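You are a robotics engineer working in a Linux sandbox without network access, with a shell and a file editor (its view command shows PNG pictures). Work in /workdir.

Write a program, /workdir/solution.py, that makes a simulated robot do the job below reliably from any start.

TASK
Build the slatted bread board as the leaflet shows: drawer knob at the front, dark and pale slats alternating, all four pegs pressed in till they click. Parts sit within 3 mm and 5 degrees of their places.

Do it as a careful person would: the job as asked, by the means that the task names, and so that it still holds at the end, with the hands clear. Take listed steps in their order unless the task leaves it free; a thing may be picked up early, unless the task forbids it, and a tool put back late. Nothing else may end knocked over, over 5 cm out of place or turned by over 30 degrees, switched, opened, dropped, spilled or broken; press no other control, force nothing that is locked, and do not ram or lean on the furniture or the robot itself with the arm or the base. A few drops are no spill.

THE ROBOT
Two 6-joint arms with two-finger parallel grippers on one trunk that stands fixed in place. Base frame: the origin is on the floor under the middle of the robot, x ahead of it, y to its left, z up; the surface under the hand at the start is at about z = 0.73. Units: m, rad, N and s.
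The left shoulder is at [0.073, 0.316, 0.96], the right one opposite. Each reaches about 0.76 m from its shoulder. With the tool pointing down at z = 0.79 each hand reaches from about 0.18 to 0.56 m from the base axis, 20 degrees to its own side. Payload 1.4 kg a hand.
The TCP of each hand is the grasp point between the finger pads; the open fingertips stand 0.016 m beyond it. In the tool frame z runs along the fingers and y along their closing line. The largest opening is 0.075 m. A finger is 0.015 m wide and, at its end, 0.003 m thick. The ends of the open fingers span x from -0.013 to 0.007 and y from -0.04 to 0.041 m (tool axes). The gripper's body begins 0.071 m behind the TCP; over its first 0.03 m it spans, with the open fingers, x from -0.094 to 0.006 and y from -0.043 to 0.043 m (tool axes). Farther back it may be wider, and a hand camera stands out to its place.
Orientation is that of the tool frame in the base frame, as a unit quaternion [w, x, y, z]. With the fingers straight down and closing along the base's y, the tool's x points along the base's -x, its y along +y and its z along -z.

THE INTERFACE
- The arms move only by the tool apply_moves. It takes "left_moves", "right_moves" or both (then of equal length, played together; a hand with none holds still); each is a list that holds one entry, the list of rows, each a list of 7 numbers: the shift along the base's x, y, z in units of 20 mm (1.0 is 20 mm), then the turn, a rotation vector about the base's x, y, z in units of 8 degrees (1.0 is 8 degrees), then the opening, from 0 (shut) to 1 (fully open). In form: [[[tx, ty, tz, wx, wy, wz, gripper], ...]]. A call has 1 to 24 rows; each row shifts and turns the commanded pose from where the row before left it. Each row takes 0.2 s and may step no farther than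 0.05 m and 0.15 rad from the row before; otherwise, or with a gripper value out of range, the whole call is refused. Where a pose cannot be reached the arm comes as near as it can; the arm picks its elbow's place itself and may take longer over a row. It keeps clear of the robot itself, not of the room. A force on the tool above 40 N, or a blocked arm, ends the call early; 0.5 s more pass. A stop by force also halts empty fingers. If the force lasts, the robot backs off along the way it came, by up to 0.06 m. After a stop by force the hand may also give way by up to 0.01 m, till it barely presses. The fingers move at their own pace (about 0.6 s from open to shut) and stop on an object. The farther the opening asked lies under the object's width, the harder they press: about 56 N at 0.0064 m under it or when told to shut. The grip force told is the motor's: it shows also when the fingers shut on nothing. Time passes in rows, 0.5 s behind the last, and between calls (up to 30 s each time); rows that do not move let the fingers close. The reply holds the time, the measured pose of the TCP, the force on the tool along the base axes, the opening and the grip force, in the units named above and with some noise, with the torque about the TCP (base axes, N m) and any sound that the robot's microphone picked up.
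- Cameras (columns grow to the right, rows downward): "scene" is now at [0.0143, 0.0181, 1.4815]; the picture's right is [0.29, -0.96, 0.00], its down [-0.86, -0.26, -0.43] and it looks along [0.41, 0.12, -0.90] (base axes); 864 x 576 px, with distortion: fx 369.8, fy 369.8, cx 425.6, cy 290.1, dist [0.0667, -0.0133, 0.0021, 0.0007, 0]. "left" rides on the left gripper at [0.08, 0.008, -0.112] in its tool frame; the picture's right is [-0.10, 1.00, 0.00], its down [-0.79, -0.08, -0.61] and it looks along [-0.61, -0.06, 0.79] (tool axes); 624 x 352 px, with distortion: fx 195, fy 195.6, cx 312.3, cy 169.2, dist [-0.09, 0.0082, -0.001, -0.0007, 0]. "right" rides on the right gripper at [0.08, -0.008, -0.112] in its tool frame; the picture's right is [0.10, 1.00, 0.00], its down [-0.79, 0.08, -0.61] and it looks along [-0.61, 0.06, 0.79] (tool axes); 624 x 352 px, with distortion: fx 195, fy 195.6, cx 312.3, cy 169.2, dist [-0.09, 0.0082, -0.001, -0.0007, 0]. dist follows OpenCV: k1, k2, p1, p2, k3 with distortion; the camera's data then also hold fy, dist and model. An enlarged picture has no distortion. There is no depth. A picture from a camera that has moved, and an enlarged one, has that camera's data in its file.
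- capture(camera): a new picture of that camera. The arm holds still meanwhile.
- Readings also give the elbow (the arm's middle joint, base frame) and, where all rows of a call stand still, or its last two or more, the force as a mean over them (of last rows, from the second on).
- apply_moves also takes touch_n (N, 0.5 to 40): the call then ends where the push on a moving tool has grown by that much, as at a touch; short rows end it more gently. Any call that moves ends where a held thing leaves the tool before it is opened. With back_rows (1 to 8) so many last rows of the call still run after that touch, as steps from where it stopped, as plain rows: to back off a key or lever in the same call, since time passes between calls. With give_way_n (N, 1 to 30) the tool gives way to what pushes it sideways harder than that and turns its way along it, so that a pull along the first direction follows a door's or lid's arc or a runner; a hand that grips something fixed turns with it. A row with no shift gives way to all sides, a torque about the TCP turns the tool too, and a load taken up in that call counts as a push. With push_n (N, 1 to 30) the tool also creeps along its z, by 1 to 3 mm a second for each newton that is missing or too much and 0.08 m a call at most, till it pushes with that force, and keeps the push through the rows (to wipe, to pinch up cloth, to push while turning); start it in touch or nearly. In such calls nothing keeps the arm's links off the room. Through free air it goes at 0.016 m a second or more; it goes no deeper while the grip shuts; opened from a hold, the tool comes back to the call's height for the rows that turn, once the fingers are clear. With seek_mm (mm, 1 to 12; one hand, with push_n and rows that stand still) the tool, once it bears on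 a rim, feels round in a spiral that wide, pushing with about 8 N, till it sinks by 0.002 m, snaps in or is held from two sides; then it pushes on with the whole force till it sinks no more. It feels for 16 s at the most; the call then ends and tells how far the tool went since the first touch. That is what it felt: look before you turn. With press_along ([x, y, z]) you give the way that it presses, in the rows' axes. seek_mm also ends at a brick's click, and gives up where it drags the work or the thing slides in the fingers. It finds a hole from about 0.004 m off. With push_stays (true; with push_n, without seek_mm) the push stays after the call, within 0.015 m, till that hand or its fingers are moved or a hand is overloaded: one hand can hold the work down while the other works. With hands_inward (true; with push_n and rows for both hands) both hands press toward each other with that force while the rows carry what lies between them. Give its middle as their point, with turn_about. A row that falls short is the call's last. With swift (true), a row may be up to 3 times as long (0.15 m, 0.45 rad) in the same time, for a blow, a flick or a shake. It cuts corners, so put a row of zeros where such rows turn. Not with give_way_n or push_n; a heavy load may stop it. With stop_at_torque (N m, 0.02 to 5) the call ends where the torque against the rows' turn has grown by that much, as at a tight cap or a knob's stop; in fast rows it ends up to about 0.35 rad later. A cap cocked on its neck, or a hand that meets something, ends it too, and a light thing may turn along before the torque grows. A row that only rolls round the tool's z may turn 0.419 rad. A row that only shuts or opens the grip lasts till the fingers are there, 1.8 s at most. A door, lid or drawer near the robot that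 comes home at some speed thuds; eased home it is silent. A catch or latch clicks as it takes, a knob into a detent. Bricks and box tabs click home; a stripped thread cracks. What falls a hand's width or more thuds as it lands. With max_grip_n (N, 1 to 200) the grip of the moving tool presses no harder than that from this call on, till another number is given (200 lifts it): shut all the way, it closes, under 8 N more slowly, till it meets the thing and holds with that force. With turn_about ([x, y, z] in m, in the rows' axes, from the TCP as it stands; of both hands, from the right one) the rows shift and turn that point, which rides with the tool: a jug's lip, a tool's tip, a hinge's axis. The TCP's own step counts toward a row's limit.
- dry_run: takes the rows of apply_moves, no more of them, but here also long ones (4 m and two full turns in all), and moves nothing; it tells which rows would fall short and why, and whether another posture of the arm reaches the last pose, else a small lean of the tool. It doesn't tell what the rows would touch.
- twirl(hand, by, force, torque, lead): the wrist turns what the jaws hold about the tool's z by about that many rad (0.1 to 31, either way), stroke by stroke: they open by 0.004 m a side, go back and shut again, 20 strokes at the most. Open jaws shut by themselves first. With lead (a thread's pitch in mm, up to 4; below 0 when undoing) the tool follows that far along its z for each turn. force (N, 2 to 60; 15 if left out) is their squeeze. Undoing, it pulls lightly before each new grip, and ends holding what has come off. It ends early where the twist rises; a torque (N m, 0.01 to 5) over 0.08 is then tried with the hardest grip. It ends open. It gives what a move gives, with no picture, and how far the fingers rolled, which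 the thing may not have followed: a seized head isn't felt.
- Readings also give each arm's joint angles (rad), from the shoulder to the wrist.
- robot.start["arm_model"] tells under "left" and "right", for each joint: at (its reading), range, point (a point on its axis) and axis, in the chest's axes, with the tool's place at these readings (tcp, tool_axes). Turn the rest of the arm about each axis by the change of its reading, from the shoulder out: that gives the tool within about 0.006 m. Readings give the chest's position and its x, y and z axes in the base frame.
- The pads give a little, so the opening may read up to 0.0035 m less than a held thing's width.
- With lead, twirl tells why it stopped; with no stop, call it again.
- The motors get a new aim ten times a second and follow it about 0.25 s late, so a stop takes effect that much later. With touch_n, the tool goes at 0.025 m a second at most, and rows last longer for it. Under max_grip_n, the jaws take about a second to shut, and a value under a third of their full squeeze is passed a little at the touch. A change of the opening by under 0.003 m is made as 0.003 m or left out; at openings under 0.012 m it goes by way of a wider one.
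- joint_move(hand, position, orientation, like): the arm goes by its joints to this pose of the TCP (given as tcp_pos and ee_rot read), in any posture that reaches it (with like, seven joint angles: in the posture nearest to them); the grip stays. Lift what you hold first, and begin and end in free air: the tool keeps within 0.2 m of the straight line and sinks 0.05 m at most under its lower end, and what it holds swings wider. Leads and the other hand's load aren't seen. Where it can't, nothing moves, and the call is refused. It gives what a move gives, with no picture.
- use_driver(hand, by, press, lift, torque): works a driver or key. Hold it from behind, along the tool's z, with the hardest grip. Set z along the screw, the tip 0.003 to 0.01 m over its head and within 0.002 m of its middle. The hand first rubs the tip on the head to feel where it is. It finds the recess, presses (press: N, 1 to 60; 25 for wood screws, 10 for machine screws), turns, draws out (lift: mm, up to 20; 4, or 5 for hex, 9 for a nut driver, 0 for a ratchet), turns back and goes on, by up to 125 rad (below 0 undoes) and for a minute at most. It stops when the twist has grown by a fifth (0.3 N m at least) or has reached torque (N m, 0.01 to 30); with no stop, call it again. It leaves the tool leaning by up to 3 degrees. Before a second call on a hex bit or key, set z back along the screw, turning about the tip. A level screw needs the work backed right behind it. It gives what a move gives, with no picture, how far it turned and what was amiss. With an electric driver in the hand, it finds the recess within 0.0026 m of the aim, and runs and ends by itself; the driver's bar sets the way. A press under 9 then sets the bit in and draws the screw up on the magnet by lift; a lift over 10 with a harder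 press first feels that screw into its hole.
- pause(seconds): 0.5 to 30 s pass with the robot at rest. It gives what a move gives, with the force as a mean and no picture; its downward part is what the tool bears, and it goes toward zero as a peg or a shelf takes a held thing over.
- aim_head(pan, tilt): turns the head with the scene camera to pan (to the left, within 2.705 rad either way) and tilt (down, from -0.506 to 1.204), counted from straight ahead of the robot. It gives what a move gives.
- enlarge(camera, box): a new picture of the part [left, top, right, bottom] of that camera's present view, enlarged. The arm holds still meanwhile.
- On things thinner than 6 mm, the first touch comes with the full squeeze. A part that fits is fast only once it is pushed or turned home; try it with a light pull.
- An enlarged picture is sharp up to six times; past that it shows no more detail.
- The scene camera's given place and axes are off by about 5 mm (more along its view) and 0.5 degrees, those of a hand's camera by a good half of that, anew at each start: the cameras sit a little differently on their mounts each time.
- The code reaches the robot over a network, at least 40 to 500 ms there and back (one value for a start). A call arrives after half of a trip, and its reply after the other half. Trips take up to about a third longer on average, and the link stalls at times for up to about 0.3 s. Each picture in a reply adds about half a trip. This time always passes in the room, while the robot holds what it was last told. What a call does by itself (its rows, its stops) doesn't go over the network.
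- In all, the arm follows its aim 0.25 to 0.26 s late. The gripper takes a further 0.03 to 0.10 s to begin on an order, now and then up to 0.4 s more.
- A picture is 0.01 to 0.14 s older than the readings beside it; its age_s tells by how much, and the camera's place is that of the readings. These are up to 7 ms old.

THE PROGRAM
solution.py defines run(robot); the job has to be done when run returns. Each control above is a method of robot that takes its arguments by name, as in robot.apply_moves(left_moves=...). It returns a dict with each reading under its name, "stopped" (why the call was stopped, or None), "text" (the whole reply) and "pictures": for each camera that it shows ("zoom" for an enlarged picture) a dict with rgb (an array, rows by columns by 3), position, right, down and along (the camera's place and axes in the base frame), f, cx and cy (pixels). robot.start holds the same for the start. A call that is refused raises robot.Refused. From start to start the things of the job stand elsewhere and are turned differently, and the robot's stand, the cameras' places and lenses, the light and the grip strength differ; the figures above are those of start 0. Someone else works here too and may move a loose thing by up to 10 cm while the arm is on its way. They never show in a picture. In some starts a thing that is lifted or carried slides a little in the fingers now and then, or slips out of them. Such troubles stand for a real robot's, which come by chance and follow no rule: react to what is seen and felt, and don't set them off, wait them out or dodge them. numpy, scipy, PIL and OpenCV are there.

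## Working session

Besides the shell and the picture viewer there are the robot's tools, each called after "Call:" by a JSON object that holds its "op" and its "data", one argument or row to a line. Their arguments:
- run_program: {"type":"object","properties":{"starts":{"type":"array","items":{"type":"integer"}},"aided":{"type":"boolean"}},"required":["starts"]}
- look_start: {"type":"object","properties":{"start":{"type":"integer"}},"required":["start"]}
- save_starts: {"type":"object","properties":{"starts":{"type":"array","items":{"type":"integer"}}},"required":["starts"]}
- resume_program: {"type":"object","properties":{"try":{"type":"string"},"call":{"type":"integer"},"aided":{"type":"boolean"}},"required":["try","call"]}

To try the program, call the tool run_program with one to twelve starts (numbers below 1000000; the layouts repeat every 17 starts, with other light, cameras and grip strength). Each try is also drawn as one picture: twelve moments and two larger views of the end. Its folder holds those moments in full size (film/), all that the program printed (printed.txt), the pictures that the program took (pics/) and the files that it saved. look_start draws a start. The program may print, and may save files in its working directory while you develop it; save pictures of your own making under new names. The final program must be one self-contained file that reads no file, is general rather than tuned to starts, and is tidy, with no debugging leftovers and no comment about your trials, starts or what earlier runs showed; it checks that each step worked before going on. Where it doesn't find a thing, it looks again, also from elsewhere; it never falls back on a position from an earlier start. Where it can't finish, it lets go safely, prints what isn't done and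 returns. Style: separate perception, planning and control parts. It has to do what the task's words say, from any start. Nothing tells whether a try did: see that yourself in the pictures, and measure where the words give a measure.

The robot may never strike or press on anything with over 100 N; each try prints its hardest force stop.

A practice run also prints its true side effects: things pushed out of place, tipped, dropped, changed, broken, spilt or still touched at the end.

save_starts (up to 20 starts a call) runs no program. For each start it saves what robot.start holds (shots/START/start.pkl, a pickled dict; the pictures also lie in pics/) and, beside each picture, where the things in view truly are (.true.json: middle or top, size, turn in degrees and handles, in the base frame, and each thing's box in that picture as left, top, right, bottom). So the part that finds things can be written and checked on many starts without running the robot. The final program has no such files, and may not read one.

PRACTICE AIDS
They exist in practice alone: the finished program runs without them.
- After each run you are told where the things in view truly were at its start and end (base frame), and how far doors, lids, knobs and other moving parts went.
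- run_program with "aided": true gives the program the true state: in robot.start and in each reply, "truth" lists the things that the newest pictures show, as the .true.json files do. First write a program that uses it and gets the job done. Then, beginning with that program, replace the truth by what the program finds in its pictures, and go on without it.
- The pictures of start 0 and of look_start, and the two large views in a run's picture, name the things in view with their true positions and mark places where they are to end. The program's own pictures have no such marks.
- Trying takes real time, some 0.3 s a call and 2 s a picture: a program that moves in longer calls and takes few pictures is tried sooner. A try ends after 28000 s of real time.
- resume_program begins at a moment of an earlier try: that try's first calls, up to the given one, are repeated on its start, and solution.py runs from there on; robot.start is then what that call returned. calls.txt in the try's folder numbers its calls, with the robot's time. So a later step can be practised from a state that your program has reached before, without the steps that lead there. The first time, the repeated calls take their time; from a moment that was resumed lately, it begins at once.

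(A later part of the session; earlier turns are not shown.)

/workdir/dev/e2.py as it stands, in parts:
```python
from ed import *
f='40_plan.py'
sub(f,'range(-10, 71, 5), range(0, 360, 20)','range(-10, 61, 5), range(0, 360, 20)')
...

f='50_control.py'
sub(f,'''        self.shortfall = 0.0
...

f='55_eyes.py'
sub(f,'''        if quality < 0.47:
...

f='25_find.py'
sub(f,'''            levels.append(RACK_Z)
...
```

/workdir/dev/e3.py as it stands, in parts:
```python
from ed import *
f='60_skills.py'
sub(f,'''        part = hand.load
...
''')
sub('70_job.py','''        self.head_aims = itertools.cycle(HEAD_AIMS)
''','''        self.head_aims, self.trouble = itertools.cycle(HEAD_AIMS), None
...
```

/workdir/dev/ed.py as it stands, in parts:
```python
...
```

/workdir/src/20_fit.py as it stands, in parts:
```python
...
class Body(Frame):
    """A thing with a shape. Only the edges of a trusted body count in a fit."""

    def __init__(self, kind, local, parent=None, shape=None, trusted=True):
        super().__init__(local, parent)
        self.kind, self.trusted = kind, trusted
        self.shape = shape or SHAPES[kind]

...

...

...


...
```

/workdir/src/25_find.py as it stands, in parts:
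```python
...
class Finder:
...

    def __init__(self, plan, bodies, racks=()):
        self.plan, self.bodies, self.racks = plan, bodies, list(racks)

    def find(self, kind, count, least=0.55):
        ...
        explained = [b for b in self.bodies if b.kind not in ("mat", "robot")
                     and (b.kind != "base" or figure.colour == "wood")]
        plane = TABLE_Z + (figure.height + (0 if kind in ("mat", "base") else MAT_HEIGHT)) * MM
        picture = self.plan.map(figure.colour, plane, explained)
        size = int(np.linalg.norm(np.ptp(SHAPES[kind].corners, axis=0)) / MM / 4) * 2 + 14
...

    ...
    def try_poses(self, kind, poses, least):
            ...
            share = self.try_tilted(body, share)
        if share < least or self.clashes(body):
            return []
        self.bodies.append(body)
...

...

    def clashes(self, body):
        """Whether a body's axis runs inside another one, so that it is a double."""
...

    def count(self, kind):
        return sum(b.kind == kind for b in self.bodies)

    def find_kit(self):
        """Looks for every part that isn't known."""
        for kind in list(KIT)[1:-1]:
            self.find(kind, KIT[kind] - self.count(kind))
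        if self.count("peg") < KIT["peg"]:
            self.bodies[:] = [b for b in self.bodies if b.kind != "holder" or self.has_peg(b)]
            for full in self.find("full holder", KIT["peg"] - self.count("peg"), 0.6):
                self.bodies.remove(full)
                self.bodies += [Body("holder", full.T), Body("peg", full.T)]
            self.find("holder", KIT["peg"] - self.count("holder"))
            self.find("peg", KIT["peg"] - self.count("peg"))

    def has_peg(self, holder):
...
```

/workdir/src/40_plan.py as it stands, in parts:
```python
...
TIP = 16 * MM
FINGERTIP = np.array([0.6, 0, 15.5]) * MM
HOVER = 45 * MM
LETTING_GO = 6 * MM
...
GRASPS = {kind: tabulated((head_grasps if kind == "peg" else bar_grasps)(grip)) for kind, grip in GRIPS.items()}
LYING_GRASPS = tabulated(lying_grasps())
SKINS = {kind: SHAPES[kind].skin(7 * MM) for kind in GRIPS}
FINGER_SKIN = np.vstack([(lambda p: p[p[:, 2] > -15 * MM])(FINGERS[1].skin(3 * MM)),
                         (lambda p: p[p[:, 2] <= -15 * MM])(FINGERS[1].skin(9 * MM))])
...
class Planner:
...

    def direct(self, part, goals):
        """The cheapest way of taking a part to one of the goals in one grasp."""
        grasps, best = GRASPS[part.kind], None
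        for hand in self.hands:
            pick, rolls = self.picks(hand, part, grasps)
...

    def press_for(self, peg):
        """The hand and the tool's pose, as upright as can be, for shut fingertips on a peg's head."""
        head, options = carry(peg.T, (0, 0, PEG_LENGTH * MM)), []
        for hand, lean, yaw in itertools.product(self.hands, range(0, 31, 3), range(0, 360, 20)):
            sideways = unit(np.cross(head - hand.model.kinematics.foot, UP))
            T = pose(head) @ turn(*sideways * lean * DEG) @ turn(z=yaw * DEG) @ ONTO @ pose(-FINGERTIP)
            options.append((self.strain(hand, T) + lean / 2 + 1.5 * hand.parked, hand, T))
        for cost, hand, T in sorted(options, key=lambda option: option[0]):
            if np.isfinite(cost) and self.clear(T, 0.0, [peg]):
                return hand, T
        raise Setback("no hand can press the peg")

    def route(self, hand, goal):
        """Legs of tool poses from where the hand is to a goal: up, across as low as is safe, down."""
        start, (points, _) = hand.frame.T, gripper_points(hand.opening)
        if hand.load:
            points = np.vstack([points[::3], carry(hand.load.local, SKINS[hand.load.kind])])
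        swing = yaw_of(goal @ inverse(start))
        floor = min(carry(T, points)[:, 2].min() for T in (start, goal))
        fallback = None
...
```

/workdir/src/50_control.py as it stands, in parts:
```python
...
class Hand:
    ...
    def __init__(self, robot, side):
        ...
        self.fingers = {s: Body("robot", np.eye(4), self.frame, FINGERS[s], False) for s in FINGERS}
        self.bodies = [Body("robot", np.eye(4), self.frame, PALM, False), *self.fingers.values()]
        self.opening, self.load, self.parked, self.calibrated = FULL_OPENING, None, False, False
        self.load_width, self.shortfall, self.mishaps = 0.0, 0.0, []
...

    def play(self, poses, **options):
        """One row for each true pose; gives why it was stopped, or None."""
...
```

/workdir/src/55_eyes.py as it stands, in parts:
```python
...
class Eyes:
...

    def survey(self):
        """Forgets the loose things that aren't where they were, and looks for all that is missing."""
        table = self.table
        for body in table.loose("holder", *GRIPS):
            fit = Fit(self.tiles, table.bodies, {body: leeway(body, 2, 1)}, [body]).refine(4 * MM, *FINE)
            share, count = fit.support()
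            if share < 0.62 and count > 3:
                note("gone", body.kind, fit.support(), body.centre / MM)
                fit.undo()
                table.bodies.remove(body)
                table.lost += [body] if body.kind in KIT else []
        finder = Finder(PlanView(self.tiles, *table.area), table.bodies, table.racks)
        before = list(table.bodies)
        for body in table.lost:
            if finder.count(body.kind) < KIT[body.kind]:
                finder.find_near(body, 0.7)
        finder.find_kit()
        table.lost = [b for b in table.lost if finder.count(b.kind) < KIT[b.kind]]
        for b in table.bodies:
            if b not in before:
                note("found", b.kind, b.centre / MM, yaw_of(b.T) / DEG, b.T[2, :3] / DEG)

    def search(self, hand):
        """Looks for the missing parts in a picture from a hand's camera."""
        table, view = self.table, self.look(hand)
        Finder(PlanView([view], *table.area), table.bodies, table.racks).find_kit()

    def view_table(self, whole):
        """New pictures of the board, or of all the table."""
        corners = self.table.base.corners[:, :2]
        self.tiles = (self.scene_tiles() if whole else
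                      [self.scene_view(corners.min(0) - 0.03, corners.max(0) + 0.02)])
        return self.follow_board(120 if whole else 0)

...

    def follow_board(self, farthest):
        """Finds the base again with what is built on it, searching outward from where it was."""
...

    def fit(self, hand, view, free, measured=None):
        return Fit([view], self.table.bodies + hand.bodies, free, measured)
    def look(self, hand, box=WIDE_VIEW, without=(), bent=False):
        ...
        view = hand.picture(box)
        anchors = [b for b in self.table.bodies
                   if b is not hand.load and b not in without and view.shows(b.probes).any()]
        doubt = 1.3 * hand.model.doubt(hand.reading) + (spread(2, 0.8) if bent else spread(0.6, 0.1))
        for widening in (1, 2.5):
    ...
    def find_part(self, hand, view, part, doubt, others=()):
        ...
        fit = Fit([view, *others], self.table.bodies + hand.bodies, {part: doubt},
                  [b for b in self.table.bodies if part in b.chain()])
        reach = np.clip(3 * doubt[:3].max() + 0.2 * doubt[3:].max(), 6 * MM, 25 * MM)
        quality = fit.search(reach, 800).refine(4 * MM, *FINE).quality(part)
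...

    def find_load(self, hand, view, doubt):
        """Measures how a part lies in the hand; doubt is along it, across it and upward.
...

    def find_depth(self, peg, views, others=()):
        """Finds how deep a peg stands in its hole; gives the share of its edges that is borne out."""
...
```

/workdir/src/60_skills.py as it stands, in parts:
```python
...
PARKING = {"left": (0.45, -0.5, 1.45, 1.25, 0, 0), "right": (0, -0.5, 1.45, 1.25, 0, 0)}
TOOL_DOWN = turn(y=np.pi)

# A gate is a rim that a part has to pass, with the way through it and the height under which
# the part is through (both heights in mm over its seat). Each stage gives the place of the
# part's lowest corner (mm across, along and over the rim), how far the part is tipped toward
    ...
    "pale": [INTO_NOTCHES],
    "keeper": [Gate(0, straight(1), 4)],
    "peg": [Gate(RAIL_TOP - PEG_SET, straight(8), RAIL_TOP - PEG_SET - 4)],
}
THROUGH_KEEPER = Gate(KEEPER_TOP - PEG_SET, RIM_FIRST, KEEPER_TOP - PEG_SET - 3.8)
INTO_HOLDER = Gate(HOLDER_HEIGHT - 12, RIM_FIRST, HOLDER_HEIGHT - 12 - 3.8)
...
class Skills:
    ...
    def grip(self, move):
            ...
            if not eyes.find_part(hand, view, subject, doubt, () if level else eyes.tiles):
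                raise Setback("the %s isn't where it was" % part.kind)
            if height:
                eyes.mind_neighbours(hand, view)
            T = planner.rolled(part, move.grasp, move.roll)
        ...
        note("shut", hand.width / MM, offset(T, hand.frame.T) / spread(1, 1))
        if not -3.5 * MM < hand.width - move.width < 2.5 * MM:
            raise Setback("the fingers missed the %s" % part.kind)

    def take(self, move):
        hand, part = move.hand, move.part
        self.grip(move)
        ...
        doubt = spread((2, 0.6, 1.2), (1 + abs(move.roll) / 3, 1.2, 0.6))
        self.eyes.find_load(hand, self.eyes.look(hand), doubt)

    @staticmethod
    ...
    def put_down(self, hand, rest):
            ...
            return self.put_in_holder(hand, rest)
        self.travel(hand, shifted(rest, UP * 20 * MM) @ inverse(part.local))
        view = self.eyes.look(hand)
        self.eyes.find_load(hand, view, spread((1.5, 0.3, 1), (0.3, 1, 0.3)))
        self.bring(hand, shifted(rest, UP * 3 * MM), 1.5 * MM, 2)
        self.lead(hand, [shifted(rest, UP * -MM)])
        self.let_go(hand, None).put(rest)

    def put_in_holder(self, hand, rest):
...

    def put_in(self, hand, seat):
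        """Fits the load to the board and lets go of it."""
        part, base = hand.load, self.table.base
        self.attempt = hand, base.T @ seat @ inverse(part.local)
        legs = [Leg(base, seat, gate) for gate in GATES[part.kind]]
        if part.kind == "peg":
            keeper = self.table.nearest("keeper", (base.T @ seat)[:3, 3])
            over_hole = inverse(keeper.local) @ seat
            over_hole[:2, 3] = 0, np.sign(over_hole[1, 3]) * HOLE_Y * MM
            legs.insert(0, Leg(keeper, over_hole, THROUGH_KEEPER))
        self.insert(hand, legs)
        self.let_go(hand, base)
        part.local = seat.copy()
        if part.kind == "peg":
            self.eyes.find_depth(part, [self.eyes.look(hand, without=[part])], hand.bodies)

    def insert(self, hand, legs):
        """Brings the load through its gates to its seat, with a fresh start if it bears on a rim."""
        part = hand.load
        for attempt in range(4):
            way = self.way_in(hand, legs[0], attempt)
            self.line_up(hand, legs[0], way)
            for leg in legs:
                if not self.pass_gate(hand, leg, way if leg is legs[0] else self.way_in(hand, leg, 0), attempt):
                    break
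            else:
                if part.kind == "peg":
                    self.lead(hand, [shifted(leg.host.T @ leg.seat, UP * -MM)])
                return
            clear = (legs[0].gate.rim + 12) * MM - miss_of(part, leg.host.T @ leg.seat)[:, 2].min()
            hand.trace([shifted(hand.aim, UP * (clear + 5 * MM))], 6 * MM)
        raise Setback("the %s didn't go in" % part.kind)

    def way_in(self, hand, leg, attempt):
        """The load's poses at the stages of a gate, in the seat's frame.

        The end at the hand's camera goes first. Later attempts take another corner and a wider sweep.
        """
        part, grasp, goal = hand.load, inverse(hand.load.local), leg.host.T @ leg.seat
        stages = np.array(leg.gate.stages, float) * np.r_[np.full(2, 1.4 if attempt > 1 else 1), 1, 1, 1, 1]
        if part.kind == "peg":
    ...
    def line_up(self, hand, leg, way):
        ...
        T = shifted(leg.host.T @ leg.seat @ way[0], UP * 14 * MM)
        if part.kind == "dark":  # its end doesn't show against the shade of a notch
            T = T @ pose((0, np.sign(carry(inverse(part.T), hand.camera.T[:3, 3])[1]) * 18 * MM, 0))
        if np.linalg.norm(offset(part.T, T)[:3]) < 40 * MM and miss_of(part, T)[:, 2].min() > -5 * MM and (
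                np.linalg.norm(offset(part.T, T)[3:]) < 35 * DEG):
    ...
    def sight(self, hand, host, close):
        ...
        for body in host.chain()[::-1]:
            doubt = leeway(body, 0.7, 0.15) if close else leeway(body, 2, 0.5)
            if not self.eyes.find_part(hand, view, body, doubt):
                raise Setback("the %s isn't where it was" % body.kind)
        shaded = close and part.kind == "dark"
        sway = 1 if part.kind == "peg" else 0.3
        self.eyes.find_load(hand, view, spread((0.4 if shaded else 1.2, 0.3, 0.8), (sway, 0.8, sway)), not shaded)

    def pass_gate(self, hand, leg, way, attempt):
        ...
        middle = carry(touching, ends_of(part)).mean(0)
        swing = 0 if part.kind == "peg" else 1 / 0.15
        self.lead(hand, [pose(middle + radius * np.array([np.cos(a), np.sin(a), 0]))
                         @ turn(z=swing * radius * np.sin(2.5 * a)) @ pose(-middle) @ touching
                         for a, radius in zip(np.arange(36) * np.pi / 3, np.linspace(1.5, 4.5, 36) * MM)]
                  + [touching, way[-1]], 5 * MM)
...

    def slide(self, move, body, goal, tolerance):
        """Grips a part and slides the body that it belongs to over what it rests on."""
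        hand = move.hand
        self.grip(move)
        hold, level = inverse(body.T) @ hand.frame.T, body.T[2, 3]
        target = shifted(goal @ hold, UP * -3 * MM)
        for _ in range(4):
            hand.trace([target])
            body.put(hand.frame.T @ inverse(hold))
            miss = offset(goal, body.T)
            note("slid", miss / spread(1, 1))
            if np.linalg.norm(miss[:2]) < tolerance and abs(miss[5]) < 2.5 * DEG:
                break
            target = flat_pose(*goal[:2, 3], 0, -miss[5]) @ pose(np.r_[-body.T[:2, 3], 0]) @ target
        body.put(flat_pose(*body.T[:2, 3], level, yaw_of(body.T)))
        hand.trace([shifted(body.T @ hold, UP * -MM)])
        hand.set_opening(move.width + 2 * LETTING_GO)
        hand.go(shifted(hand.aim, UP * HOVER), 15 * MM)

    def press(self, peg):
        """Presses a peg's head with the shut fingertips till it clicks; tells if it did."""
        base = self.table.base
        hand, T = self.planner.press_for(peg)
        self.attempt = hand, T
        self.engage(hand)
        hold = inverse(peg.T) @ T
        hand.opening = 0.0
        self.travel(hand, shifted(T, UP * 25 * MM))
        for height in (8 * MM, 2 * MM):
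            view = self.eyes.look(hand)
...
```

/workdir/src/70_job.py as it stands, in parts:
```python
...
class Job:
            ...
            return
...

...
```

```bash
cd /workdir/dev && cat > _e.py <<'EOF'
from ed import *
sub('20_fit.py','''    """A thing with a shape. Only the edges of a trusted body count in a fit."""
''','''    """A thing with a shape. Only a trusted body serves to find other things' places."""
''')
sub('20_fit.py','''        self.kind, self.trusted = kind, trusted
''','''        self.kind, self.trusted, self.misses = kind, trusted, 0
''')
# finder
sub('25_find.py','''    def __init__(self, plan, bodies, racks=()):
        self.plan, self.bodies, self.racks = plan, bodies, list(racks)
''','''    def __init__(self, plan, bodies, racks=(), decoys=()):
        self.plan, self.bodies, self.racks, self.decoys = plan, bodies, list(racks), list(decoys)
''')
sub('25_find.py','''                     and (b.kind != "base" or figure.colour == "wood")]
''','''                     and (b.kind != "base" or figure.colour == "wood")]
        explained += self.decoys + self.racks * (figure.colour == "pale")
''')
sub('25_find.py','''        if share < least or self.clashes(body):
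''','''        if share < least or self.clashes(body, self.decoys):
''')
cut('25_find.py','    def clashes(','    def count(','''    def clashes(self, body, more=()):
        """Whether a body's axis runs inside another one, so that it is a double."""
        low, high = body.shape.bounds
        along = np.eye(3)[np.argmax(high - low)] * (high - low).max()
        axis = carry(body.T, (low + high) / 2 + np.linspace(-0.4, 0.4, 9)[:, None] * along)
        for other in [*self.bodies, *self.racks, *more]:
            if other.kind not in ("mat", "base", "robot", "drawer") or other.kind == body.kind:
                local = carry(inverse(other.T), axis)[:, None]
                blocks = other.shape.blocks if other.kind == "rack" else np.array([other.shape.bounds])
                if ((local > blocks[:, 0]) & (local < blocks[:, 1])).all(2).any(1).sum() > 4:
                    return True
        return False

''')
cut('55_eyes.py','    def survey(self):','    def search(','''    def survey(self):
        """Looks anew for loose things that don't show clearly in their places, or that the
        hands keep missing, and for all that is lost."""
        table, shares = self.table, {}
        for body in table.loose("holder", *GRIPS):
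            fit = Fit(self.tiles, table.bodies, {body: leeway(body, 2, 1)}, [body])
            share, count = fit.refine(4 * MM, *FINE).support()
            if (share < 0.62 and count > 3) or body.misses > 1:
                note("gone", body.kind, fit.support(), body.misses, body.centre / MM)
                fit.undo()
                table.bodies.remove(body)
                shares[body] = share
        before = list(table.bodies)
        decoys = [body for body in shares if body.misses > 1]
        table.lost += [body for body in shares if body.kind in KIT and body not in decoys]
        finder = Finder(PlanView(self.tiles, *table.area), table.bodies, table.racks, decoys)
        for body in table.lost:
            if finder.lacks(body.kind) and not finder.find_near(body, 0.7):
                if shares.get(body, 0) > 0.5 and not body.misses:
                    finder.restore(body)
        finder.find_kit()
        for body, share in shares.items():
            if share > 0.4 and body.misses < 4 and finder.lacks(body.kind):
                finder.restore(body)
        table.lost = [body for body in table.lost if finder.lacks(body.kind) and body not in table.bodies]
        for b in table.bodies:
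            if b not in before:
                note("found", b.kind, b.centre / MM, yaw_of(b.T) / DEG, b.T[2, :3] / DEG)

''')
sub('25_find.py','''    def count(self, kind):
        return sum(b.kind == kind for b in self.bodies)

    def find_kit(self):
        """Looks for every part that isn't known."""
        for kind in list(KIT)[1:-1]:
            self.find(kind, KIT[kind] - self.count(kind))
        if self.count("peg") < KIT["peg"]:
            self.bodies[:] = [b for b in self.bodies if b.kind != "holder" or self.has_peg(b)]
            for full in self.find("full holder", KIT["peg"] - self.count("peg"), 0.6):
                self.bodies.remove(full)
                self.bodies += [Body("holder", full.T), Body("peg", full.T)]
            self.find("holder", KIT["peg"] - self.count("holder"))
            self.find("peg", KIT["peg"] - self.count("peg"))
''','''    def lacks(self, kind):
        """How many of a kind are still to be found; each peg has a holder."""
        return KIT.get(kind, KIT["peg"]) - sum(b.kind == kind for b in self.bodies)

    def restore(self, body):
        if not self.clashes(body):
            self.bodies.append(body)

    def find_kit(self):
        """Looks for every part that isn't known."""
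        for kind in list(KIT)[1:-1]:
            self.find(kind, self.lacks(kind))
        if self.lacks("peg"):
            self.bodies[:] = [b for b in self.bodies if b.kind != "holder" or self.has_peg(b)]
            for full in self.find("full holder", self.lacks("peg"), 0.6):
                self.bodies.remove(full)
                self.bodies += [Body("holder", full.T), Body("peg", full.T)]
            self.find("holder", self.lacks("holder"))
            self.find("peg", self.lacks("peg"))
''')
cut('55_eyes.py','    def follow_board(','    def fit(self','''    def follow_board(self, widely):
        """Finds the base again with what is built on it, searching outward from where it was."""
        base = self.table.base
        was, best = base.T, (0.0, base.T)
        steps = range(-6, 7) if widely else [0]
        trials = [t for t in itertools.product(steps, steps, steps[::3]) if np.linalg.norm(t) <= 6]
        for x, y, swing in sorted(trials, key=np.linalg.norm):
            base.put(was @ flat_pose(20 * MM * x, 20 * MM * y, 0, 4 * DEG * swing))
            fit = Fit(self.tiles, self.table.bodies, {base: leeway(base, 7, 4)}, self.table.board())
            share = fit.search(22 * MM, 800).refine(5 * MM, *FINE).support()[0]
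            best = max(best, (share, base.T), key=lambda pair: pair[0])
            if share > 0.62:
                break
        base.put(best[1] if best[0] > 0.45 else was)
        note("board", best[0], offset(was, base.T) / spread(1, 1))
        return best[0] > 0.45

''')
sub('55_eyes.py','self.follow_board(120 if whole else 0)','self.follow_board(whole)')
sub('55_eyes.py','''        anchors = [b for b in self.table.bodies
                   if b is not hand.load and b not in without and view.shows(b.probes).any()]
''','''        anchors = [b for b in self.table.bodies if b.trusted and b is not hand.load
                   and b not in without and view.shows(b.probes).any()]
''')
sub('55_eyes.py','''                  [b for b in self.table.bodies if part in b.chain()])
''','''                  [b for b in self.table.bodies if b is part or (b.trusted and part in b.chain())])
''')
# planner
sub('40_plan.py','''    def direct(self, part, goals):
        """The cheapest way of taking a part to one of the goals in one grasp."""
        grasps, best = GRASPS[part.kind], None
''','''    def direct(self, part, goals, grasps=None):
        """The cheapest way of taking a part to one of the goals in one grasp."""
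        grasps, best = grasps or GRASPS[part.kind], None
''')
sub('40_plan.py','''LYING_GRASPS = tabulated(lying_grasps())
''','''LYING_GRASPS = tabulated(lying_grasps())
TOWING_GRASPS = tabulated(bar_grasps(GRIPS["rail"]._replace(shifts=(-25, -45, 45))))
''')
sub('40_plan.py','''FINGERTIP = np.array([0.6, 0, 15.5]) * MM
''','''FINGERTIP = np.array([5, 0, 15.5]) * MM
''')
cut('40_plan.py','    def press_for(','    def route(','''    def press_for(self, peg):
        """The hand and the tool's pose for shut fingertips on a peg's head.

        The soft wrist gives way least if it stands straight over the fingertips.
        """
        head, options = carry(peg.T, (0, 0, PEG_LENGTH * MM)), []
        for hand, lean, yaw in itertools.product(self.hands, range(0, 31, 3), range(0, 360, 20)):
            kinematics = hand.model.kinematics
            sideways = unit(np.cross(head - kinematics.foot, UP))
            in_line = pose(R=aligning(unit(FINGERTIP - kinematics.wrist), UP))
            T = (pose(head) @ turn(*sideways * lean * DEG) @ turn(z=yaw * DEG)
                 @ ONTO @ in_line @ pose(-FINGERTIP))
            options.append((self.strain(hand, T) + lean / 2 + 1.5 * hand.parked, hand, T))
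        for cost, hand, T in sorted(options, key=lambda option: option[0]):
            if np.isfinite(cost) and self.clear(T, 0.0, [peg]):
                return hand, T
        raise Setback("no hand can press the peg")

''')
sub('70_job.py','''        moves = (self.planner.direct(rail, (goal @ rail.local)[None]) for rail in table.of_kind("rail"))
''','''        moves = (self.planner.direct(rail, (goal @ rail.local)[None], TOWING_GRASPS)
                 for rail in table.of_kind("rail"))
''')
sub('70_job.py','''            self.skills.slide(move, base, goal, 8 * MM)
''','''            self.checked.clear()
            self.skills.slide(move, base, goal, 6 * MM)
''')
# skills
sub('60_skills.py','''                raise Setback("the %s isn't where it was" % part.kind)
            if height:
''','''                part.misses += 1
                raise Setback("the %s isn't where it was" % part.kind)
            if height:
''')
sub('60_skills.py','''        if not -3.5 * MM < hand.width - move.width < 2.5 * MM:
            raise Setback("the fingers missed the %s" % part.kind)
''','''        if not -3.5 * MM < hand.width - move.width < 2.5 * MM:
            part.misses += 1
            raise Setback("the fingers missed the %s" % part.kind)
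        part.misses = 0
''')
sub('60_skills.py','''        self.eyes.find_load(hand, view, spread((1.5, 0.3, 1), (0.3, 1, 0.3)))
''','''        self.eyes.find_load(hand, view, CARRIED)
''')
sub('60_skills.py','''    "keeper": [Gate(0, straight(1), 4)],
    "peg": [Gate(RAIL_TOP - PEG_SET, straight(8), RAIL_TOP - PEG_SET - 4)],
}
''','''    "keeper": [Gate(0, straight(1), 4)],
}
''')
sub('60_skills.py','''TOOL_DOWN = turn(y=np.pi)
''','''TOOL_DOWN = turn(y=np.pi)
CARRIED = spread((0.4, 0.3, 0.8), (0.4, 0.9, 0.4))
PECKS = np.array([(0, 0, 0), (0, 0, 0), (1.6, 0, 0), (-1.6, 0, 0), (0, 1.6, 0), (0, -1.6, 0)]) * MM
''')
cut('60_skills.py','    def put_in(self','    def way_in(','''    def put_in(self, hand, seat):
        """Fits the load to the board and lets go of it."""
        part, base = hand.load, self.table.base
        self.attempt = hand, base.T @ seat @ inverse(part.local)
        if part.kind == "peg":
            self.set_peg(hand, seat)
        else:
            self.insert(hand, [Leg(base, seat, gate) for gate in GATES[part.kind]])
        self.let_go(hand, base)
        part.local = seat.copy()
        if part.kind == "peg":
            self.eyes.find_depth(part, [self.eyes.look(hand, without=[part])], hand.bodies)

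    def set_peg(self, hand, seat):
        """Leads a peg through the keeper, which lies loose and slides with it, into the rail."""
        keeper = self.table.nearest("keeper", (self.table.base.T @ seat)[:3, 3])
        over_hole = inverse(keeper.local) @ seat
        over_hole[:2, 3] = 0, np.sign(over_hole[1, 3]) * HOLE_Y * MM
        leg = Leg(keeper, over_hole, THROUGH_KEEPER)
        keeper.trusted = False
        try:
            self.insert(hand, [leg], lambda: self.peck(hand, leg, seat))
        finally:
            keeper.trusted = True

    def peck(self, hand, leg, seat):
        """With a peg in the keeper's hole: draws that over the rail's, and dips till the peg sinks.

        The keeper shows where the peg is better than the peg does, since its height is known.
        """
        peg, base, keeper = hand.load, self.table.base, leg.host
        rail_top = (RAIL_TOP - PEG_SET) * MM
        poised = shifted(seat, UP * (rail_top + 3 * MM))
        for aside in PECKS:
            self.bring(hand, base.T @ poised, MM, 2)
            self.sight(hand, keeper, True)
            tip = peg.T[:3, 3]
            miss, ray = (keeper.T @ leg.seat)[:2, 3] - tip[:2], unit(tip - hand.camera.T[:3, 3])
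            rise = ray[2] * (miss @ ray[:2]) / (ray[:2] @ ray[:2] + 0.15)
            note("peck", aside / MM, "hole", (keeper.local @ leg.seat)[:2, 3] / MM - seat[:2, 3] / MM, "peg", miss / MM, rise / MM, "ray", ray[:2] * 10)
            peg.put(shifted(peg.T, np.r_[miss, rise]))
            self.bring(hand, base.T @ shifted(poised, aside), 0.6 * MM, 3)
            self.lead(hand, [base.T @ shifted(poised, aside - UP * 13 * MM)], 2.5 * MM)
            if self.is_below(hand, base.T @ seat, rail_top - 4 * MM):
                self.lead(hand, [base.T @ shifted(seat, UP * -MM)])
                return True
        return False

    def insert(self, hand, legs, finish=lambda: True):
        """Brings the load through its gates to its seat, with a fresh start if it bears on a rim."""
        part, first = hand.load, legs[0]
        for attempt in range(4):
            ways = [self.way_in(hand, leg, attempt if leg is first else 0) for leg in legs]
            self.line_up(hand, first, ways[0])
            if all(self.pass_gate(hand, *pair, attempt) for pair in zip(legs, ways)) and finish():
                return
            height = miss_of(part, first.host.T @ first.seat)[:, 2].min()
            hand.trace([shifted(hand.aim, UP * ((first.gate.rim + 17) * MM - height))], 6 * MM)
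        raise Setback("the %s didn't go in" % part.kind)

''')
sub('60_skills.py','''        if part.kind == "dark":  # its end doesn't show against the shade of a notch
            T = T @ pose((0, np.sign(carry(inverse(part.T), hand.camera.T[:3, 3])[1]) * 18 * MM, 0))
''','')
sub('60_skills.py','''            doubt = leeway(body, 0.7, 0.15) if close else leeway(body, 2, 0.5)
''','''            doubt = leeway(body, 0.7, 0.15) if close and body.trusted else leeway(body, 2, 0.5)
''')
sub('60_skills.py','''        shaded = close and part.kind == "dark"
        sway = 1 if part.kind == "peg" else 0.3
        self.eyes.find_load(hand, view, spread((0.4 if shaded else 1.2, 0.3, 0.8), (sway, 0.8, sway)), not shaded)
''','''        self.eyes.find_load(hand, view, CARRIED * (2 if part.kind == "peg" else 1))
''')
sub('60_skills.py','''        swing = 0 if part.kind == "peg" else 1 / 0.15
        self.lead(hand, [pose(middle + radius * np.array([np.cos(a), np.sin(a), 0]))
                         @ turn(z=swing * radius * np.sin(2.5 * a)) @ pose(-middle) @ touching
''','''        self.lead(hand, [pose(middle + radius * np.array([np.cos(a), np.sin(a), 0]))
                         @ turn(z=radius / 0.15 * np.sin(2.5 * a)) @ pose(-middle) @ touching
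''')
cut('60_skills.py','    def slide(self','    def press(self','''    def slide(self, move, body, goal, tolerance):
        """Grips a part and slides the body that it belongs to over what it rests on.

        It goes in short steps, each led by as much as the soft arm trailed in the one before.
        """
        hand = move.hand
        self.grip(move)
        start, hold = body.T, inverse(body.T) @ hand.frame.T
        way = offset(start, goal)
        count = int(np.linalg.norm(way[:2]) / (12 * MM) + abs(way[5]) / (5 * DEG)) + 1
        for k in range(1, count + 9):
            lag = hand.aim[:3, 3] - hand.frame.T[:3, 3]
            twist = hand.aim @ inverse(hand.frame.T)
            if np.linalg.norm(lag) > 40 * MM or np.linalg.norm(rotvec(twist)) > 20 * DEG:
                raise Setback("the %s doesn't slide" % body.kind)
            T = between(start, goal, min(k / count, 1)) @ hold
            lag[2] = np.clip(lag[2], -10 * MM, -3 * MM)
            hand.trace([pose(T[:3, 3] + lag, twist @ T)], 6 * MM)
            now = hand.frame.T @ inverse(hold)
            body.put(flat_pose(*now[:2, 3], start[2, 3], yaw_of(now)))
            miss = offset(goal, body.T)
            note("slid", offset(goal, now) / spread(1, 1), lag / MM, rotvec(twist) / DEG)
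            if k >= count and np.linalg.norm(miss[:2]) + 0.1 * abs(miss[5]) < tolerance:
                break
        hand.trace([shifted(body.T @ hold, UP * -MM)])
        hand.set_opening(move.width + 2 * LETTING_GO)
        hand.go(shifted(hand.aim, UP * HOVER), 15 * MM)

''')
sub('70_job.py','self.skills.slide(move, part, goal, 0.8 * MM)','self.skills.slide(move, part, goal, 1.2 * MM)')
sub('70_job.py','self.skills.slide(move, base, goal, 6 * MM)','self.skills.slide(move, base, goal, 9 * MM)')
EOF
python3 _e.py && cd .. && ./build.sh dev && cd dev && cat > t45.py <<'EOF'
# find_load on run 010 snapshots, with the prior reset to the first measurement of each carry
from snaplib import *
import sys
for run in sys.argv[1:]:
    ref=None
    for s in snaps(run,'find_load'):
        hand,view,doubt=s.args[:3]; part=hand.load
        for b in s.table.bodies: b.misses=0
        first=doubt[0]>1.9*MM
        out=[]
        lib.note=lambda *w: out.append('q%.2f n%d %s'%(w[1],w[2][1],np.round(w[3],1)))
        if not first and ref is not None: part.local=ref.copy()
        before=part.local
        s.eyes.find_load(hand,view,doubt if first else CARRIED*(2 if part.kind=='peg' else 1))
        if first: ref=part.local.copy()
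        d=offset(before,part.local); far=np.abs(carry(part.local,ends_of(part))-carry(before,ends_of(part))).max()/MM
        if len(out)>1 or far>2.5: print(run[4:],s.k,part.kind,'F' if first else ' ','moved %.1f'%far,' | '.join(out))
EOF
(python3 t45.py 010_start3 010_start9 010_start15 010_start1 010_start7 > /tmp/o1 2>&1 & python3 t45.py 010_start11 010_start16 010_start14 010_start6 010_start8 > /tmp/o2 2>&1; wait); wc -l /tmp/o1 /tmp/o2; cat /tmp/o1 /tmp/o2 | cut -c1-170 | head -120
```

```text
  56 /tmp/o1
  22 /tmp/o2
  78 total
start3 25 rail   moved 0.4 q0.56 n103 [ 0.1  0.1 -0.  -0.  -0.2 -0. ] | q0.63 n101 [ 0.4  0.  -0.4 -0.5 -0.5 -0. ]
start3 28 rail   moved 2.8 q0.54 n138 [-0.4 -0.   0.7 -0.1  0.4  0.2] | q0.79 n144 [-1.1 -0.1  1.4 -0.6  1.1  0.5]
start3 98 back F moved 2.8 q0.96 n53 [ 1.8 -0.6  0.9 -0.4 -0.8  0.5]
start3 103 back   moved 1.3 q0.55 n69 [ 0.2 -0.1  0.8  0.1 -0.6 -0.1] | q0.51 n71 [-0.6 -0.5 -2.7  1.7  2.7 -0.7]
start3 110 back   moved 1.0 q0.61 n44 [-0.  -0.1 -0.   0.1 -0.8 -0.4] | q0.62 n45 [-0.2 -0.   1.3  0.1 -1.9 -0.4]
start3 120 back   moved 5.5 q0.45 n51 [-0.1  0.1  0.3  0.  -0.2 -0.7] | q0.61 n49 [-0.9  0.2  1.3 -1.3 -3.2 -1.1]
start3 122 back   moved 5.5 q0.42 n63 [-0.3  0.1  0.1 -0.1 -0.3 -0.9] | q0.68 n63 [-1.1  0.2  1.4 -1.1 -3.  -1. ]
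start3 130 back   moved 7.1 q0.41 n52 [-0.1  0.1  0.2 -0.  -0.5 -0.9] | q0.57 n51 [-0.8  0.1  1.1 -1.2 -4.6 -1. ]
start3 132 back   moved 2.6 q0.34 n64 [-0.2  0.2  0.3 -0.  -0.2 -1.1] | q0.60 n70 [-1.8  0.4 -1.3  0.5 -1.8 -1.4]
start3 139 back   moved 3.5 q0.34 n52 [-0.  -0.  -0.1 -0.1 -0.6 -0.4] | q0.70 n53 [-1.7 -0.5 -3.  -0.5 -1.1 -0.7]
start3 156 back F moved 0.7 q0.44 n42 [ 0.4 -0.2  0.5 -0.   0.2  0.5] | q0.40 n44 [-0.7 -0.4 -2.7  0.4 -2.1  0.8]
start3 158 back   moved 1.0 q0.65 n42 [ 0.1  0.1  0.4  0.1 -0.4 -0.4] | q0.74 n42 [ 0.1  0.2  0.7  0.1 -0.7 -0.5]
start3 160 back   moved 0.9 q0.57 n58 [-0.2  0.4  0.1  0.1  0.5 -0.5] | q0.63 n46 [-0.4 -0.1 -6.  -1.8  6.5 -2.1]
start3 170 back   moved 0.8 q0.56 n50 [ 0.1  0.2  0.4 -0.  -0.3 -0.3] | q0.69 n48 [-0.4  0.2  2.5 -0.7 -2.2 -0.7]
start3 187 back   moved 11.0 q0.54 n40 [ 0.3 -0.1  0.9  0.2 -0.6 -0.8] | q0.76 n42 [ 0.9  0.   1.4 -0.  -6.3 -0.6]
start3 190 back   moved 15.0 q0.53 n51 [ 0.4  0.2  1.5  0.  -0.2 -0.9] | q0.75 n48 [-0.1  0.2  3.3 -1.3 -7.4 -1.2]
start3 198 back   moved 4.7 q0.41 n41 [ 0.   0.4 -0.  -0.  -0.1 -0.5] | q0.68 n37 [-0.8  0.  -0.4  0.4 -3.  -1.3]
start3 209 back   moved 14.2 q0.41 n39 [ 0.2 -0.1  0.6  0.2 -0.6 -0.9] | q0.76 n37 [ 0.8 -0.1  2.5 -0.4 -7.6 -0.7]
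start3 212 back   moved 2.2 q0.46 n51 [ 0.   0.2  0.3  0.1 -0.2 -0.8] | q0.62 n56 [-0.9  0.2 -1.4  0.8 -1.4 -1.1]
start3 218 back   moved 7.4 q0.39 n38 [-0.   0.4  0.1 -0.   0.1 -0.5] | q0.79 n33 [-0.9 -0.1  0.7  0.2 -4.  -1.4]
start9 111 back   moved 3.0 q0.15 n18 [-0.   0.1 -0.  -0.   0.  -0.1] | q0.72 n21 [ 0.  -0.1 -2.3  0.3  0.4 -0.1]
start9 121 back   moved 0.0 q0.15 n24 [ 0.  -0.  -0.2  0.  -0.2 -0. ] | q0.15 n26 [-0.  -0.2 -3.3  0.6 -0.  -0.1]
start9 142 back   moved 8.9 q0.15 n28 [-0.5  0.1 -0.8  0.1 -1.4 -0.4] | q0.93 n27 [-0.3 -0.4 -7.3  1.   1.1 -0.9]
start9 145 back   moved 6.0 q0.15 n26 [ 0.   0.4 -0.4 -0.1 -0.5 -0.6] | q0.70 n25 [-0.4 -0.2 -4.1  0.5 -1.8 -0.9]
start9 153 back   moved 8.1 q0.15 n24 [-0.   0.5 -0.5 -0.2 -0.6 -0.6] | q0.95 n21 [-0.  -0.1 -5.4  0.3 -2.5 -0.7]
start9 164 back   moved 0.7 q0.48 n23 [-0.1  0.1 -0.3 -0.  -0.4 -0.5] | q0.48 n13 [-0.2 -0.1 -4.5  0.3  0.5 -1.7]
start9 167 back   moved 0.0 q0.15 n35 [ 0.   0.3 -0.5 -0.1 -0.3 -0.2] | q0.32 n33 [ 0.2 -0.2 -6.   0.6 -5.  -0.8]
start9 175 back   moved 0.0 q0.15 n20 [ 0.   0.5 -0.5 -0.2 -0.5 -0.7] | q0.32 n32 [ 0.2  0.2 -1.7 -0.5 -0.1 -1.5]
start9 187 back   moved 8.8 q0.48 n25 [-0.1  0.1 -0.3 -0.  -0.3 -0.4] | q0.95 n21 [-0.3 -0.2 -6.8  0.5 -1.9 -0.9]
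start9 208 back   moved 0.2 q0.50 n38 [ 0.  -0.   0.1  0.   0.1 -0. ] | q0.43 n58 [-0.7 -0.3  1.2 -2.2  0.8 -0. ]
start9 211 back   moved 0.2 q0.47 n50 [ 0.1 -0.   0.1  0.   0.1 -0. ] | q0.47 n50 [ 0.1 -0.1  0.   0.   0.  -0.1]
start9 218 back   moved 5.6 q0.39 n51 [-0.4  0.2 -0.2 -0.  -1.1 -0.8] | q0.62 n43 [-0.7  0.4  2.4 -0.7 -2.3 -0.8]
start9 226 back   moved 7.2 q0.24 n38 [ 0.  -0.1  0.1  0.  -0.7 -0.6] | q0.75 n35 [-0.6  0.2 -1.3 -0.5 -4.8 -1.6]
start9 228 back   moved 8.4 q0.39 n50 [-0.1  0.5 -0.3 -0.1 -0.7 -1.4] | q0.73 n43 [-0.4  0.1 -1.  -0.5 -5.9 -1.4]
start9 236 back   moved 9.1 q0.16 n25 [-0.  -0.2  0.2 -0.  -0.5 -0.5] | q0.90 n30 [ 1.   0.2 -1.2 -0.5 -6.2 -1.8]
start9 239 back   moved 8.9 q0.15 n32 [-0.   0.2 -0.3 -0.1  0.1  0. ] | q0.65 n41 [-0.9  0.4  1.5 -1.1 -5.4 -1.8]
start15 25 rail   moved 0.4 q0.58 n95 [-0.1  0.1 -0.2 -0.   0.1  0. ] | q0.58 n94 [-0.1  0.1 -0.3 -0.1  0.1  0.1]
start15 104 back   moved 3.3 q0.52 n52 [-0.2  0.2  0.1  0.  -0.2 -0.3] | q0.81 n48 [-2.3  0.   1.7  1.5  0.7 -1.2]
start15 106 back   moved 0.4 q0.58 n59 [-0.   0.1 -0.2  0.1 -0.2 -0. ] | q0.70 n53 [ 0.4  0.1 -0.7  1.1 -0.3  0.1]
start15 114 back   moved 2.9 q0.67 n53 [-0.   0.  -0.5  0.2 -2.  -0.1]
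start15 116 back   moved 2.7 q0.64 n59 [-0.2  0.2 -0.3  0.1 -2.1 -0.4] | q0.72 n58 [-0.   0.2 -0.3  0.8 -2.5 -0.2]
start15 122 back   moved 4.1 q0.45 n41 [-0.   0.2 -0.2  0.1 -0.4 -0.4] | q0.68 n38 [-0.3 -0.  -0.3  0.5 -3.2 -0.5]
start15 124 back   moved 4.6 q0.52 n54 [-0.   0.2  0.2  0.  -0.4 -0.7] | q0.74 n53 [-0.3  0.2  0.1  0.5 -3.4 -0.4]
start15 132 back   moved 6.1 q0.42 n43 [ 0.1  0.2 -0.2  0.1 -0.4 -0.3] | q0.75 n44 [ 0.6 -0.2 -0.9  0.9 -4.1 -0.2]
start15 134 back   moved 5.8 q0.51 n56 [ 0.   0.  -0.2  0.2 -0.8 -0.6] | q0.75 n55 [ 0.5  0.  -0.8  0.6 -4.  -0.2]
start15 142 back   moved 14.2 q0.45 n47 [-0.1  0.2 -0.  -0.1 -0.8 -1. ] | q0.90 n42 [-1.   0.6  2.4 -0.8 -8.8 -0.5]
start1 25 rail   moved 21.8 q0.11 n109 [-0.2  0.2 -0.4 -0.1 -0.5 -0.2] | q0.64 n118 [ 0.7  1.1  0.4 -5.6  8.8  6.5]
start1 29 rail   moved 0.0 q0.09 n109 [ 0.2 -0.1  0.4  0.   0.3  0.1] | q0.15 n114 [ -0.7   0.7 -11.4  -1.4  -6.6   6.6]
start1 33 rail   moved 0.0 q0.15 n108 [ 0.1  0.2 -0.1 -0.1  0.1 -0.2] | q0.31 n122 [ 0.2 -0.1  1.5 -0.2 11.  -1.7]
start7 113 back   moved 0.4 q0.59 n41 [ 0.2 -0.1  0.1  0.   0.2 -0. ] | q0.52 n42 [-0.3 -0.  -5.1  1.1  6.4 -0.1]
start7 115 back   moved 0.3 q0.54 n48 [ 0.2  0.1 -0.1 -0.   0.2  0.2] | q0.62 n53 [-0.  -0.3 -3.2 -1.   3.7 -0. ]
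start7 121 back   moved 0.9 q0.54 n48 [ 0.2 -0.3  0.3  0.1  0.4  0.4] | q0.67 n46 [ 0.5  0.2  1.   3.1  5.7 -0.5]
start7 138 drawer F moved 1.3 q0.59 n97 [ 0.7 -0.4 -0.4 -0.2  0.6 -0.2] | q0.60 n97 [ 0.5 -0.3 -4.6 -1.3  0.1  0.1]
start7 172 dark   moved 3.3 q0.48 n24 [ 0.1 -0.1  0.1  0.  -0.1 -0.1] | q1.00 n21 [-0.  -0.3 -1.7  0.  -1.3  0.1]
start7 204 dark   moved 0.1 q0.40 n26 [ 0.  -0.   0.   0.   0.   0.1] | q0.40 n27 [ 0.2 -0.2 -1.7  0.2  0.1  0.2]
start7 330 keeper   moved 0.3 q0.66 n44 [-0.1  0.1  0.1  0.   0.1 -0.1] | q0.68 n40 [-0.6 -0.   0.6  0.   2.3  0.2]
start11 44 rail F moved 0.3 q0.41 n111 [-0.1 -0.2 -0.3  0.2 -0.1 -0. ] | q0.41 n111 [ 0.1 -0.2 -0.4  0.5 -0.2 -0. ]
start11 136 back   moved 1.4 q0.64 n33 [ 0.   0.3  0.9  0.1  0.7 -0.4] | q0.75 n28 [-0.3  0.  -1.   0.3  3.9 -1.3]
start11 138 back   moved 3.7 q0.49 n51 [ 0.2  0.3  0.8  0.   0.5 -0.4] | q0.72 n50 [-0.6  0.   0.7  0.5  2.8 -1.1]
start11 147 back   moved 1.0 q0.65 n51 [ 0.   0.4  0.   0.1 -0.1 -0.6] | q0.78 n51 [-0.6  0.   0.8  0.4 -0.4 -1.5]
start11 156 back   moved 4.5 q0.60 n53 [-0.   0.5 -0.4  0.2 -1.2 -0.7] | q0.75 n53 [-0.9  0.1  1.   0.4 -2.3 -1.6]
start11 164 back   moved 1.5 q0.58 n38 [-0.1  0.2 -0.8 -0.  -0.8 -0.2] | q0.66 n38 [ 0.2  0.  -4.8  0.3  3.  -0.3]
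start11 226 drawer F moved 3.8 q0.89 n115 [-4.   0.2 -0.2  1.5 -0.4 -0. ]
start11 239 drawer   moved 0.0 q0.15 n31 [ 0.   0.1  0.2 -0.   0.1 -0.2] | q0.35 n45 [ 0.6 -0.4  4.9 -2.5  4.6  0.7]
start11 258 drawer   moved 0.0 q0.15 n31 [ 0.   0.1  0.3 -0.   0.2 -0.2] | q0.23 n49 [ 0.1 -0.4  2.3 -2.1  3.   0.1]
start11 419 keeper F moved 2.6 q0.84 n44 [ 2.7 -0.  -0.1 -0.   0.4 -0.3]
start11 459 peg F moved 2.8 q0.81 n27 [ 2.1  0.2  0.3  0.4 -0.7 -0. ]
start16 160 drawer   moved 5.0 q0.94 n96 [ 0.1  0.1 -0.5  0.5  2.   0.2]
start16 217 dark   moved 10.8 q0.40 n36 [-0.  -0.  -0.1  0.  -0.1 -0.1] | q0.82 n38 [-1.3 -0.3 -5.   0.1  2.9 -0.3]
start16 378 keeper   moved 0.7 q0.66 n58 [-0.3 -0.   0.5  0.   0.1  0. ] | q0.92 n50 [-1.4 -0.4  4.1 -0.2  1.1  0.1]
start14 46 rail   moved 1.5 q0.60 n97 [-0.1 -0.1  0.1 -0.1  0.1  0.2] | q0.78 n99 [-0.4 -0.4  0.6 -1.8  0.5  0.4]
start14 129 drawer F moved 2.8 q0.76 n139 [-1.4 -0.5 -0.4  1.4 -0.   0.1]
start14 142 drawer   moved 0.0 q0.15 n31 [ 0.   0.2  0.2 -0.   0.2 -0.2] | q0.15 n42 [ 0.2 -0.   2.1 -0.1  5.3 -0.2]
start14 238 dark   moved 0.3 q0.40 n24 [-0.  -0.2  0.1  0.  -0.  -0.1] | q0.40 n31 [-0.3 -0.2  1.1  0.1  1.7 -0.8]
start6 23 rail F moved 7.2 q0.85 n102 [ 0.3 -0.2  1.6  0.1 -2.3  0. ]
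start6 52 rail   moved 0.3 q0.63 n97 [-0.   0.   0.  -0.   0.1 -0. ] | q0.62 n97 [ 0.8  0.1 -1.  -0.1 -0.7  0. ]
start6 81 rail F moved 1.0 q0.53 n125 [-1.1 -0.1  0.1 -0.1 -0.  -0.3] | q0.57 n125 [-0.6 -0.1 -0.4 -0.1 -0.3 -0.4]
start8 62 rail F moved 3.3 q0.52 n66 [ 0.5 -0.3  2.6 -0.7  1.3  0.7] | q0.55 n62 [-0.4  0.1  3.  -1.3  1.4  1.1]
```

```bash
cd /workdir/dev && cat > _e.py <<'EOF'
from ed import *
cut('55_eyes.py','    def find_load(','    def find_depth','''    def second_view(self, hand):
        """The board and a hand's load from the scene camera, trued up on the board as it is known."""
        board = self.table.board()
        points = np.vstack([self.table.base.corners, hand.load.corners + (0.03, 0, 0)])[:, :2]
        view = self.scene_view(points.min(0) - 0.01, points.max(0) + 0.01)
        view.frame = Frame(self.scene.T)
        fit = Fit([view], self.table.bodies + hand.bodies + [hand.arm()],
                  {view.frame: spread(2, 0.02)}, [body for body in board if body.trusted])
        share = fit.search(7 * MM, 400).refine(*FINE).support()[0]
        note("second", fit.support(), fit.strayed()[:3] / MM)
        return [view] if share > 0.45 else []

    def find_load(self, hand, views, doubt):
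        """Measures how a part lies in the hand; doubt is along it, across it and upward.

        If the pictures bear that out poorly, the part may have slid down or swung between
        the pads. Tells whether they leave it believable that the part is where it is put.
        """
        part, closing = hand.load, hand.frame.T[:3, 1]
        along = unit(np.cross(closing, UP))
        hold = Frame(PADS, hand.frame)
        hold.put(pose(hold.T[:3, 3], np.c_[along, closing, np.cross(along, closing)]))
        part.ride_on(hold)
        before = hold.local
        bodies = self.table.bodies + hand.bodies + [hand.arm()]
        fit = Fit(views, bodies, {hold: doubt}, [part])
        reach = max(2.5 * doubt[:3].max() + 0.2 * doubt[4], 5 * MM)
        share, count = fit.search(reach, 1200).refine(4 * MM, *FINE).support()
        best = hold.local if share > 0.3 else before
        note("held", share, [len(e.uv) for e in fit.edges], offset(before, hold.local) / spread(1, 1))
        if share < 0.7:
            hold.local = before @ pose(UP * -5 * MM)
            fit = Fit(views, bodies, {hold: SLID}, [part]).search(25 * MM, 3000)
            if_slid = fit.refine(8 * MM, 4 * MM, *FINE).support()[0]
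            note("slid?", if_slid, [len(e.uv) for e in fit.edges], offset(before, hold.local) / spread(1, 1))
            if if_slid > max(share + 0.15, share + 16 / max(count, 1), 0.55):
                best, share = hold.local, if_slid
        hold.local = best
        part.ride_on(hand.frame)
        return share > 0.25 or count < 40

''')
sub('50_control.py','''        self.bodies = [Body("robot", np.eye(4), self.frame, PALM, False), *self.fingers.values()]
''','''        self.bodies = [Body("robot", np.eye(4), self.frame, PALM, False), *self.fingers.values()]
''')
sub('50_control.py','''    def play(self, poses, **options):''','''    def arm(self):
        """What else of the arm may hide things from the scene camera, roughly."""
        elbow = carry(inverse(self.frame.T), self.reply[self.side + "_elbow"]) / MM
        shape = Shape().hull(CAMERA_ARM.corners / MM, "robot")
        shape.rod((-44, 0, -240), elbow, 45, "robot", outline=False)
        return Body("robot", np.eye(4), self.frame, shape, False)

    def play(self, poses, **options):''')
sub('60_skills.py','''        self.eyes.find_load(hand, self.eyes.look(hand), doubt)
''','''        self.eyes.find_load(hand, [self.eyes.look(hand)], doubt)
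''')
sub('60_skills.py','''        self.travel(hand, shifted(rest, UP * 20 * MM) @ inverse(part.local))
        view = self.eyes.look(hand)
        self.eyes.find_load(hand, view, CARRIED)
        self.bring(hand, shifted(rest, UP * 3 * MM), 1.5 * MM, 2)
        self.lead(hand, [shifted(rest, UP * -MM)])
        self.let_go(hand, None).put(rest)
''','''        above = shifted(rest, UP * 22 * MM)
        self.travel(hand, above @ inverse(part.local))
        self.eyes.find_load(hand, [self.eyes.look(hand)], CARRIED)
        self.bring(hand, above, 1.5 * MM, 2)
        down = shifted(rest, UP * -2 * MM) @ inverse(part.local)
        hand.play(paced([hand.aim, down], 5 * MM, ease=False), touch_n=10)
        self.let_go(hand, None).put(rest)
''')
sub('60_skills.py','''        self.eyes.find_load(hand, view, CARRIED * (2 if part.kind == "peg" else 1))
''','''        views = [view] + self.eyes.second_view(hand)
        if not self.eyes.find_load(hand, views, CARRIED * (2 if part.kind == "peg" else 1)):
            raise Setback("the %s has shifted in the fingers" % part.kind)
''')
EOF
python3 _e.py; cat > short.py <<'EOF'


# short practice: rails, drag, keepers, pegs, pressing
del STEPS[1:5]
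_build = Job.build
def build(self):
    if not getattr(self, "dragged", False):
        steps = STEPS[:]
        try:
            for _ in range(6):
                spots = self.open_places(STEPS[0])
                if spots: self.fill(spots)
            self.inspect()
        finally:
            pass
    self.dragged = True
    _build(self)
PATIENCE = 5
LIMIT = 2700
EOF
sed -n '/def build/,/inspect()/p' ../src/70_job.py | head -20
```

```text
    def build(self):
        for number, step in enumerate(STEPS):
            if all(spot.name in self.checked for spot in step):
                continue
            if number == 1 and self.open_places(step):
                self.draw_board_near()
            for _ in range(3 * len(step)):
                spots = self.open_places(step)
                if spots:
                    self.fill(spots if number == 0 else spots[:1])
            if self.open_places(step):
                raise Setback("a part couldn't be brought to its place")
            self.inspect()
```

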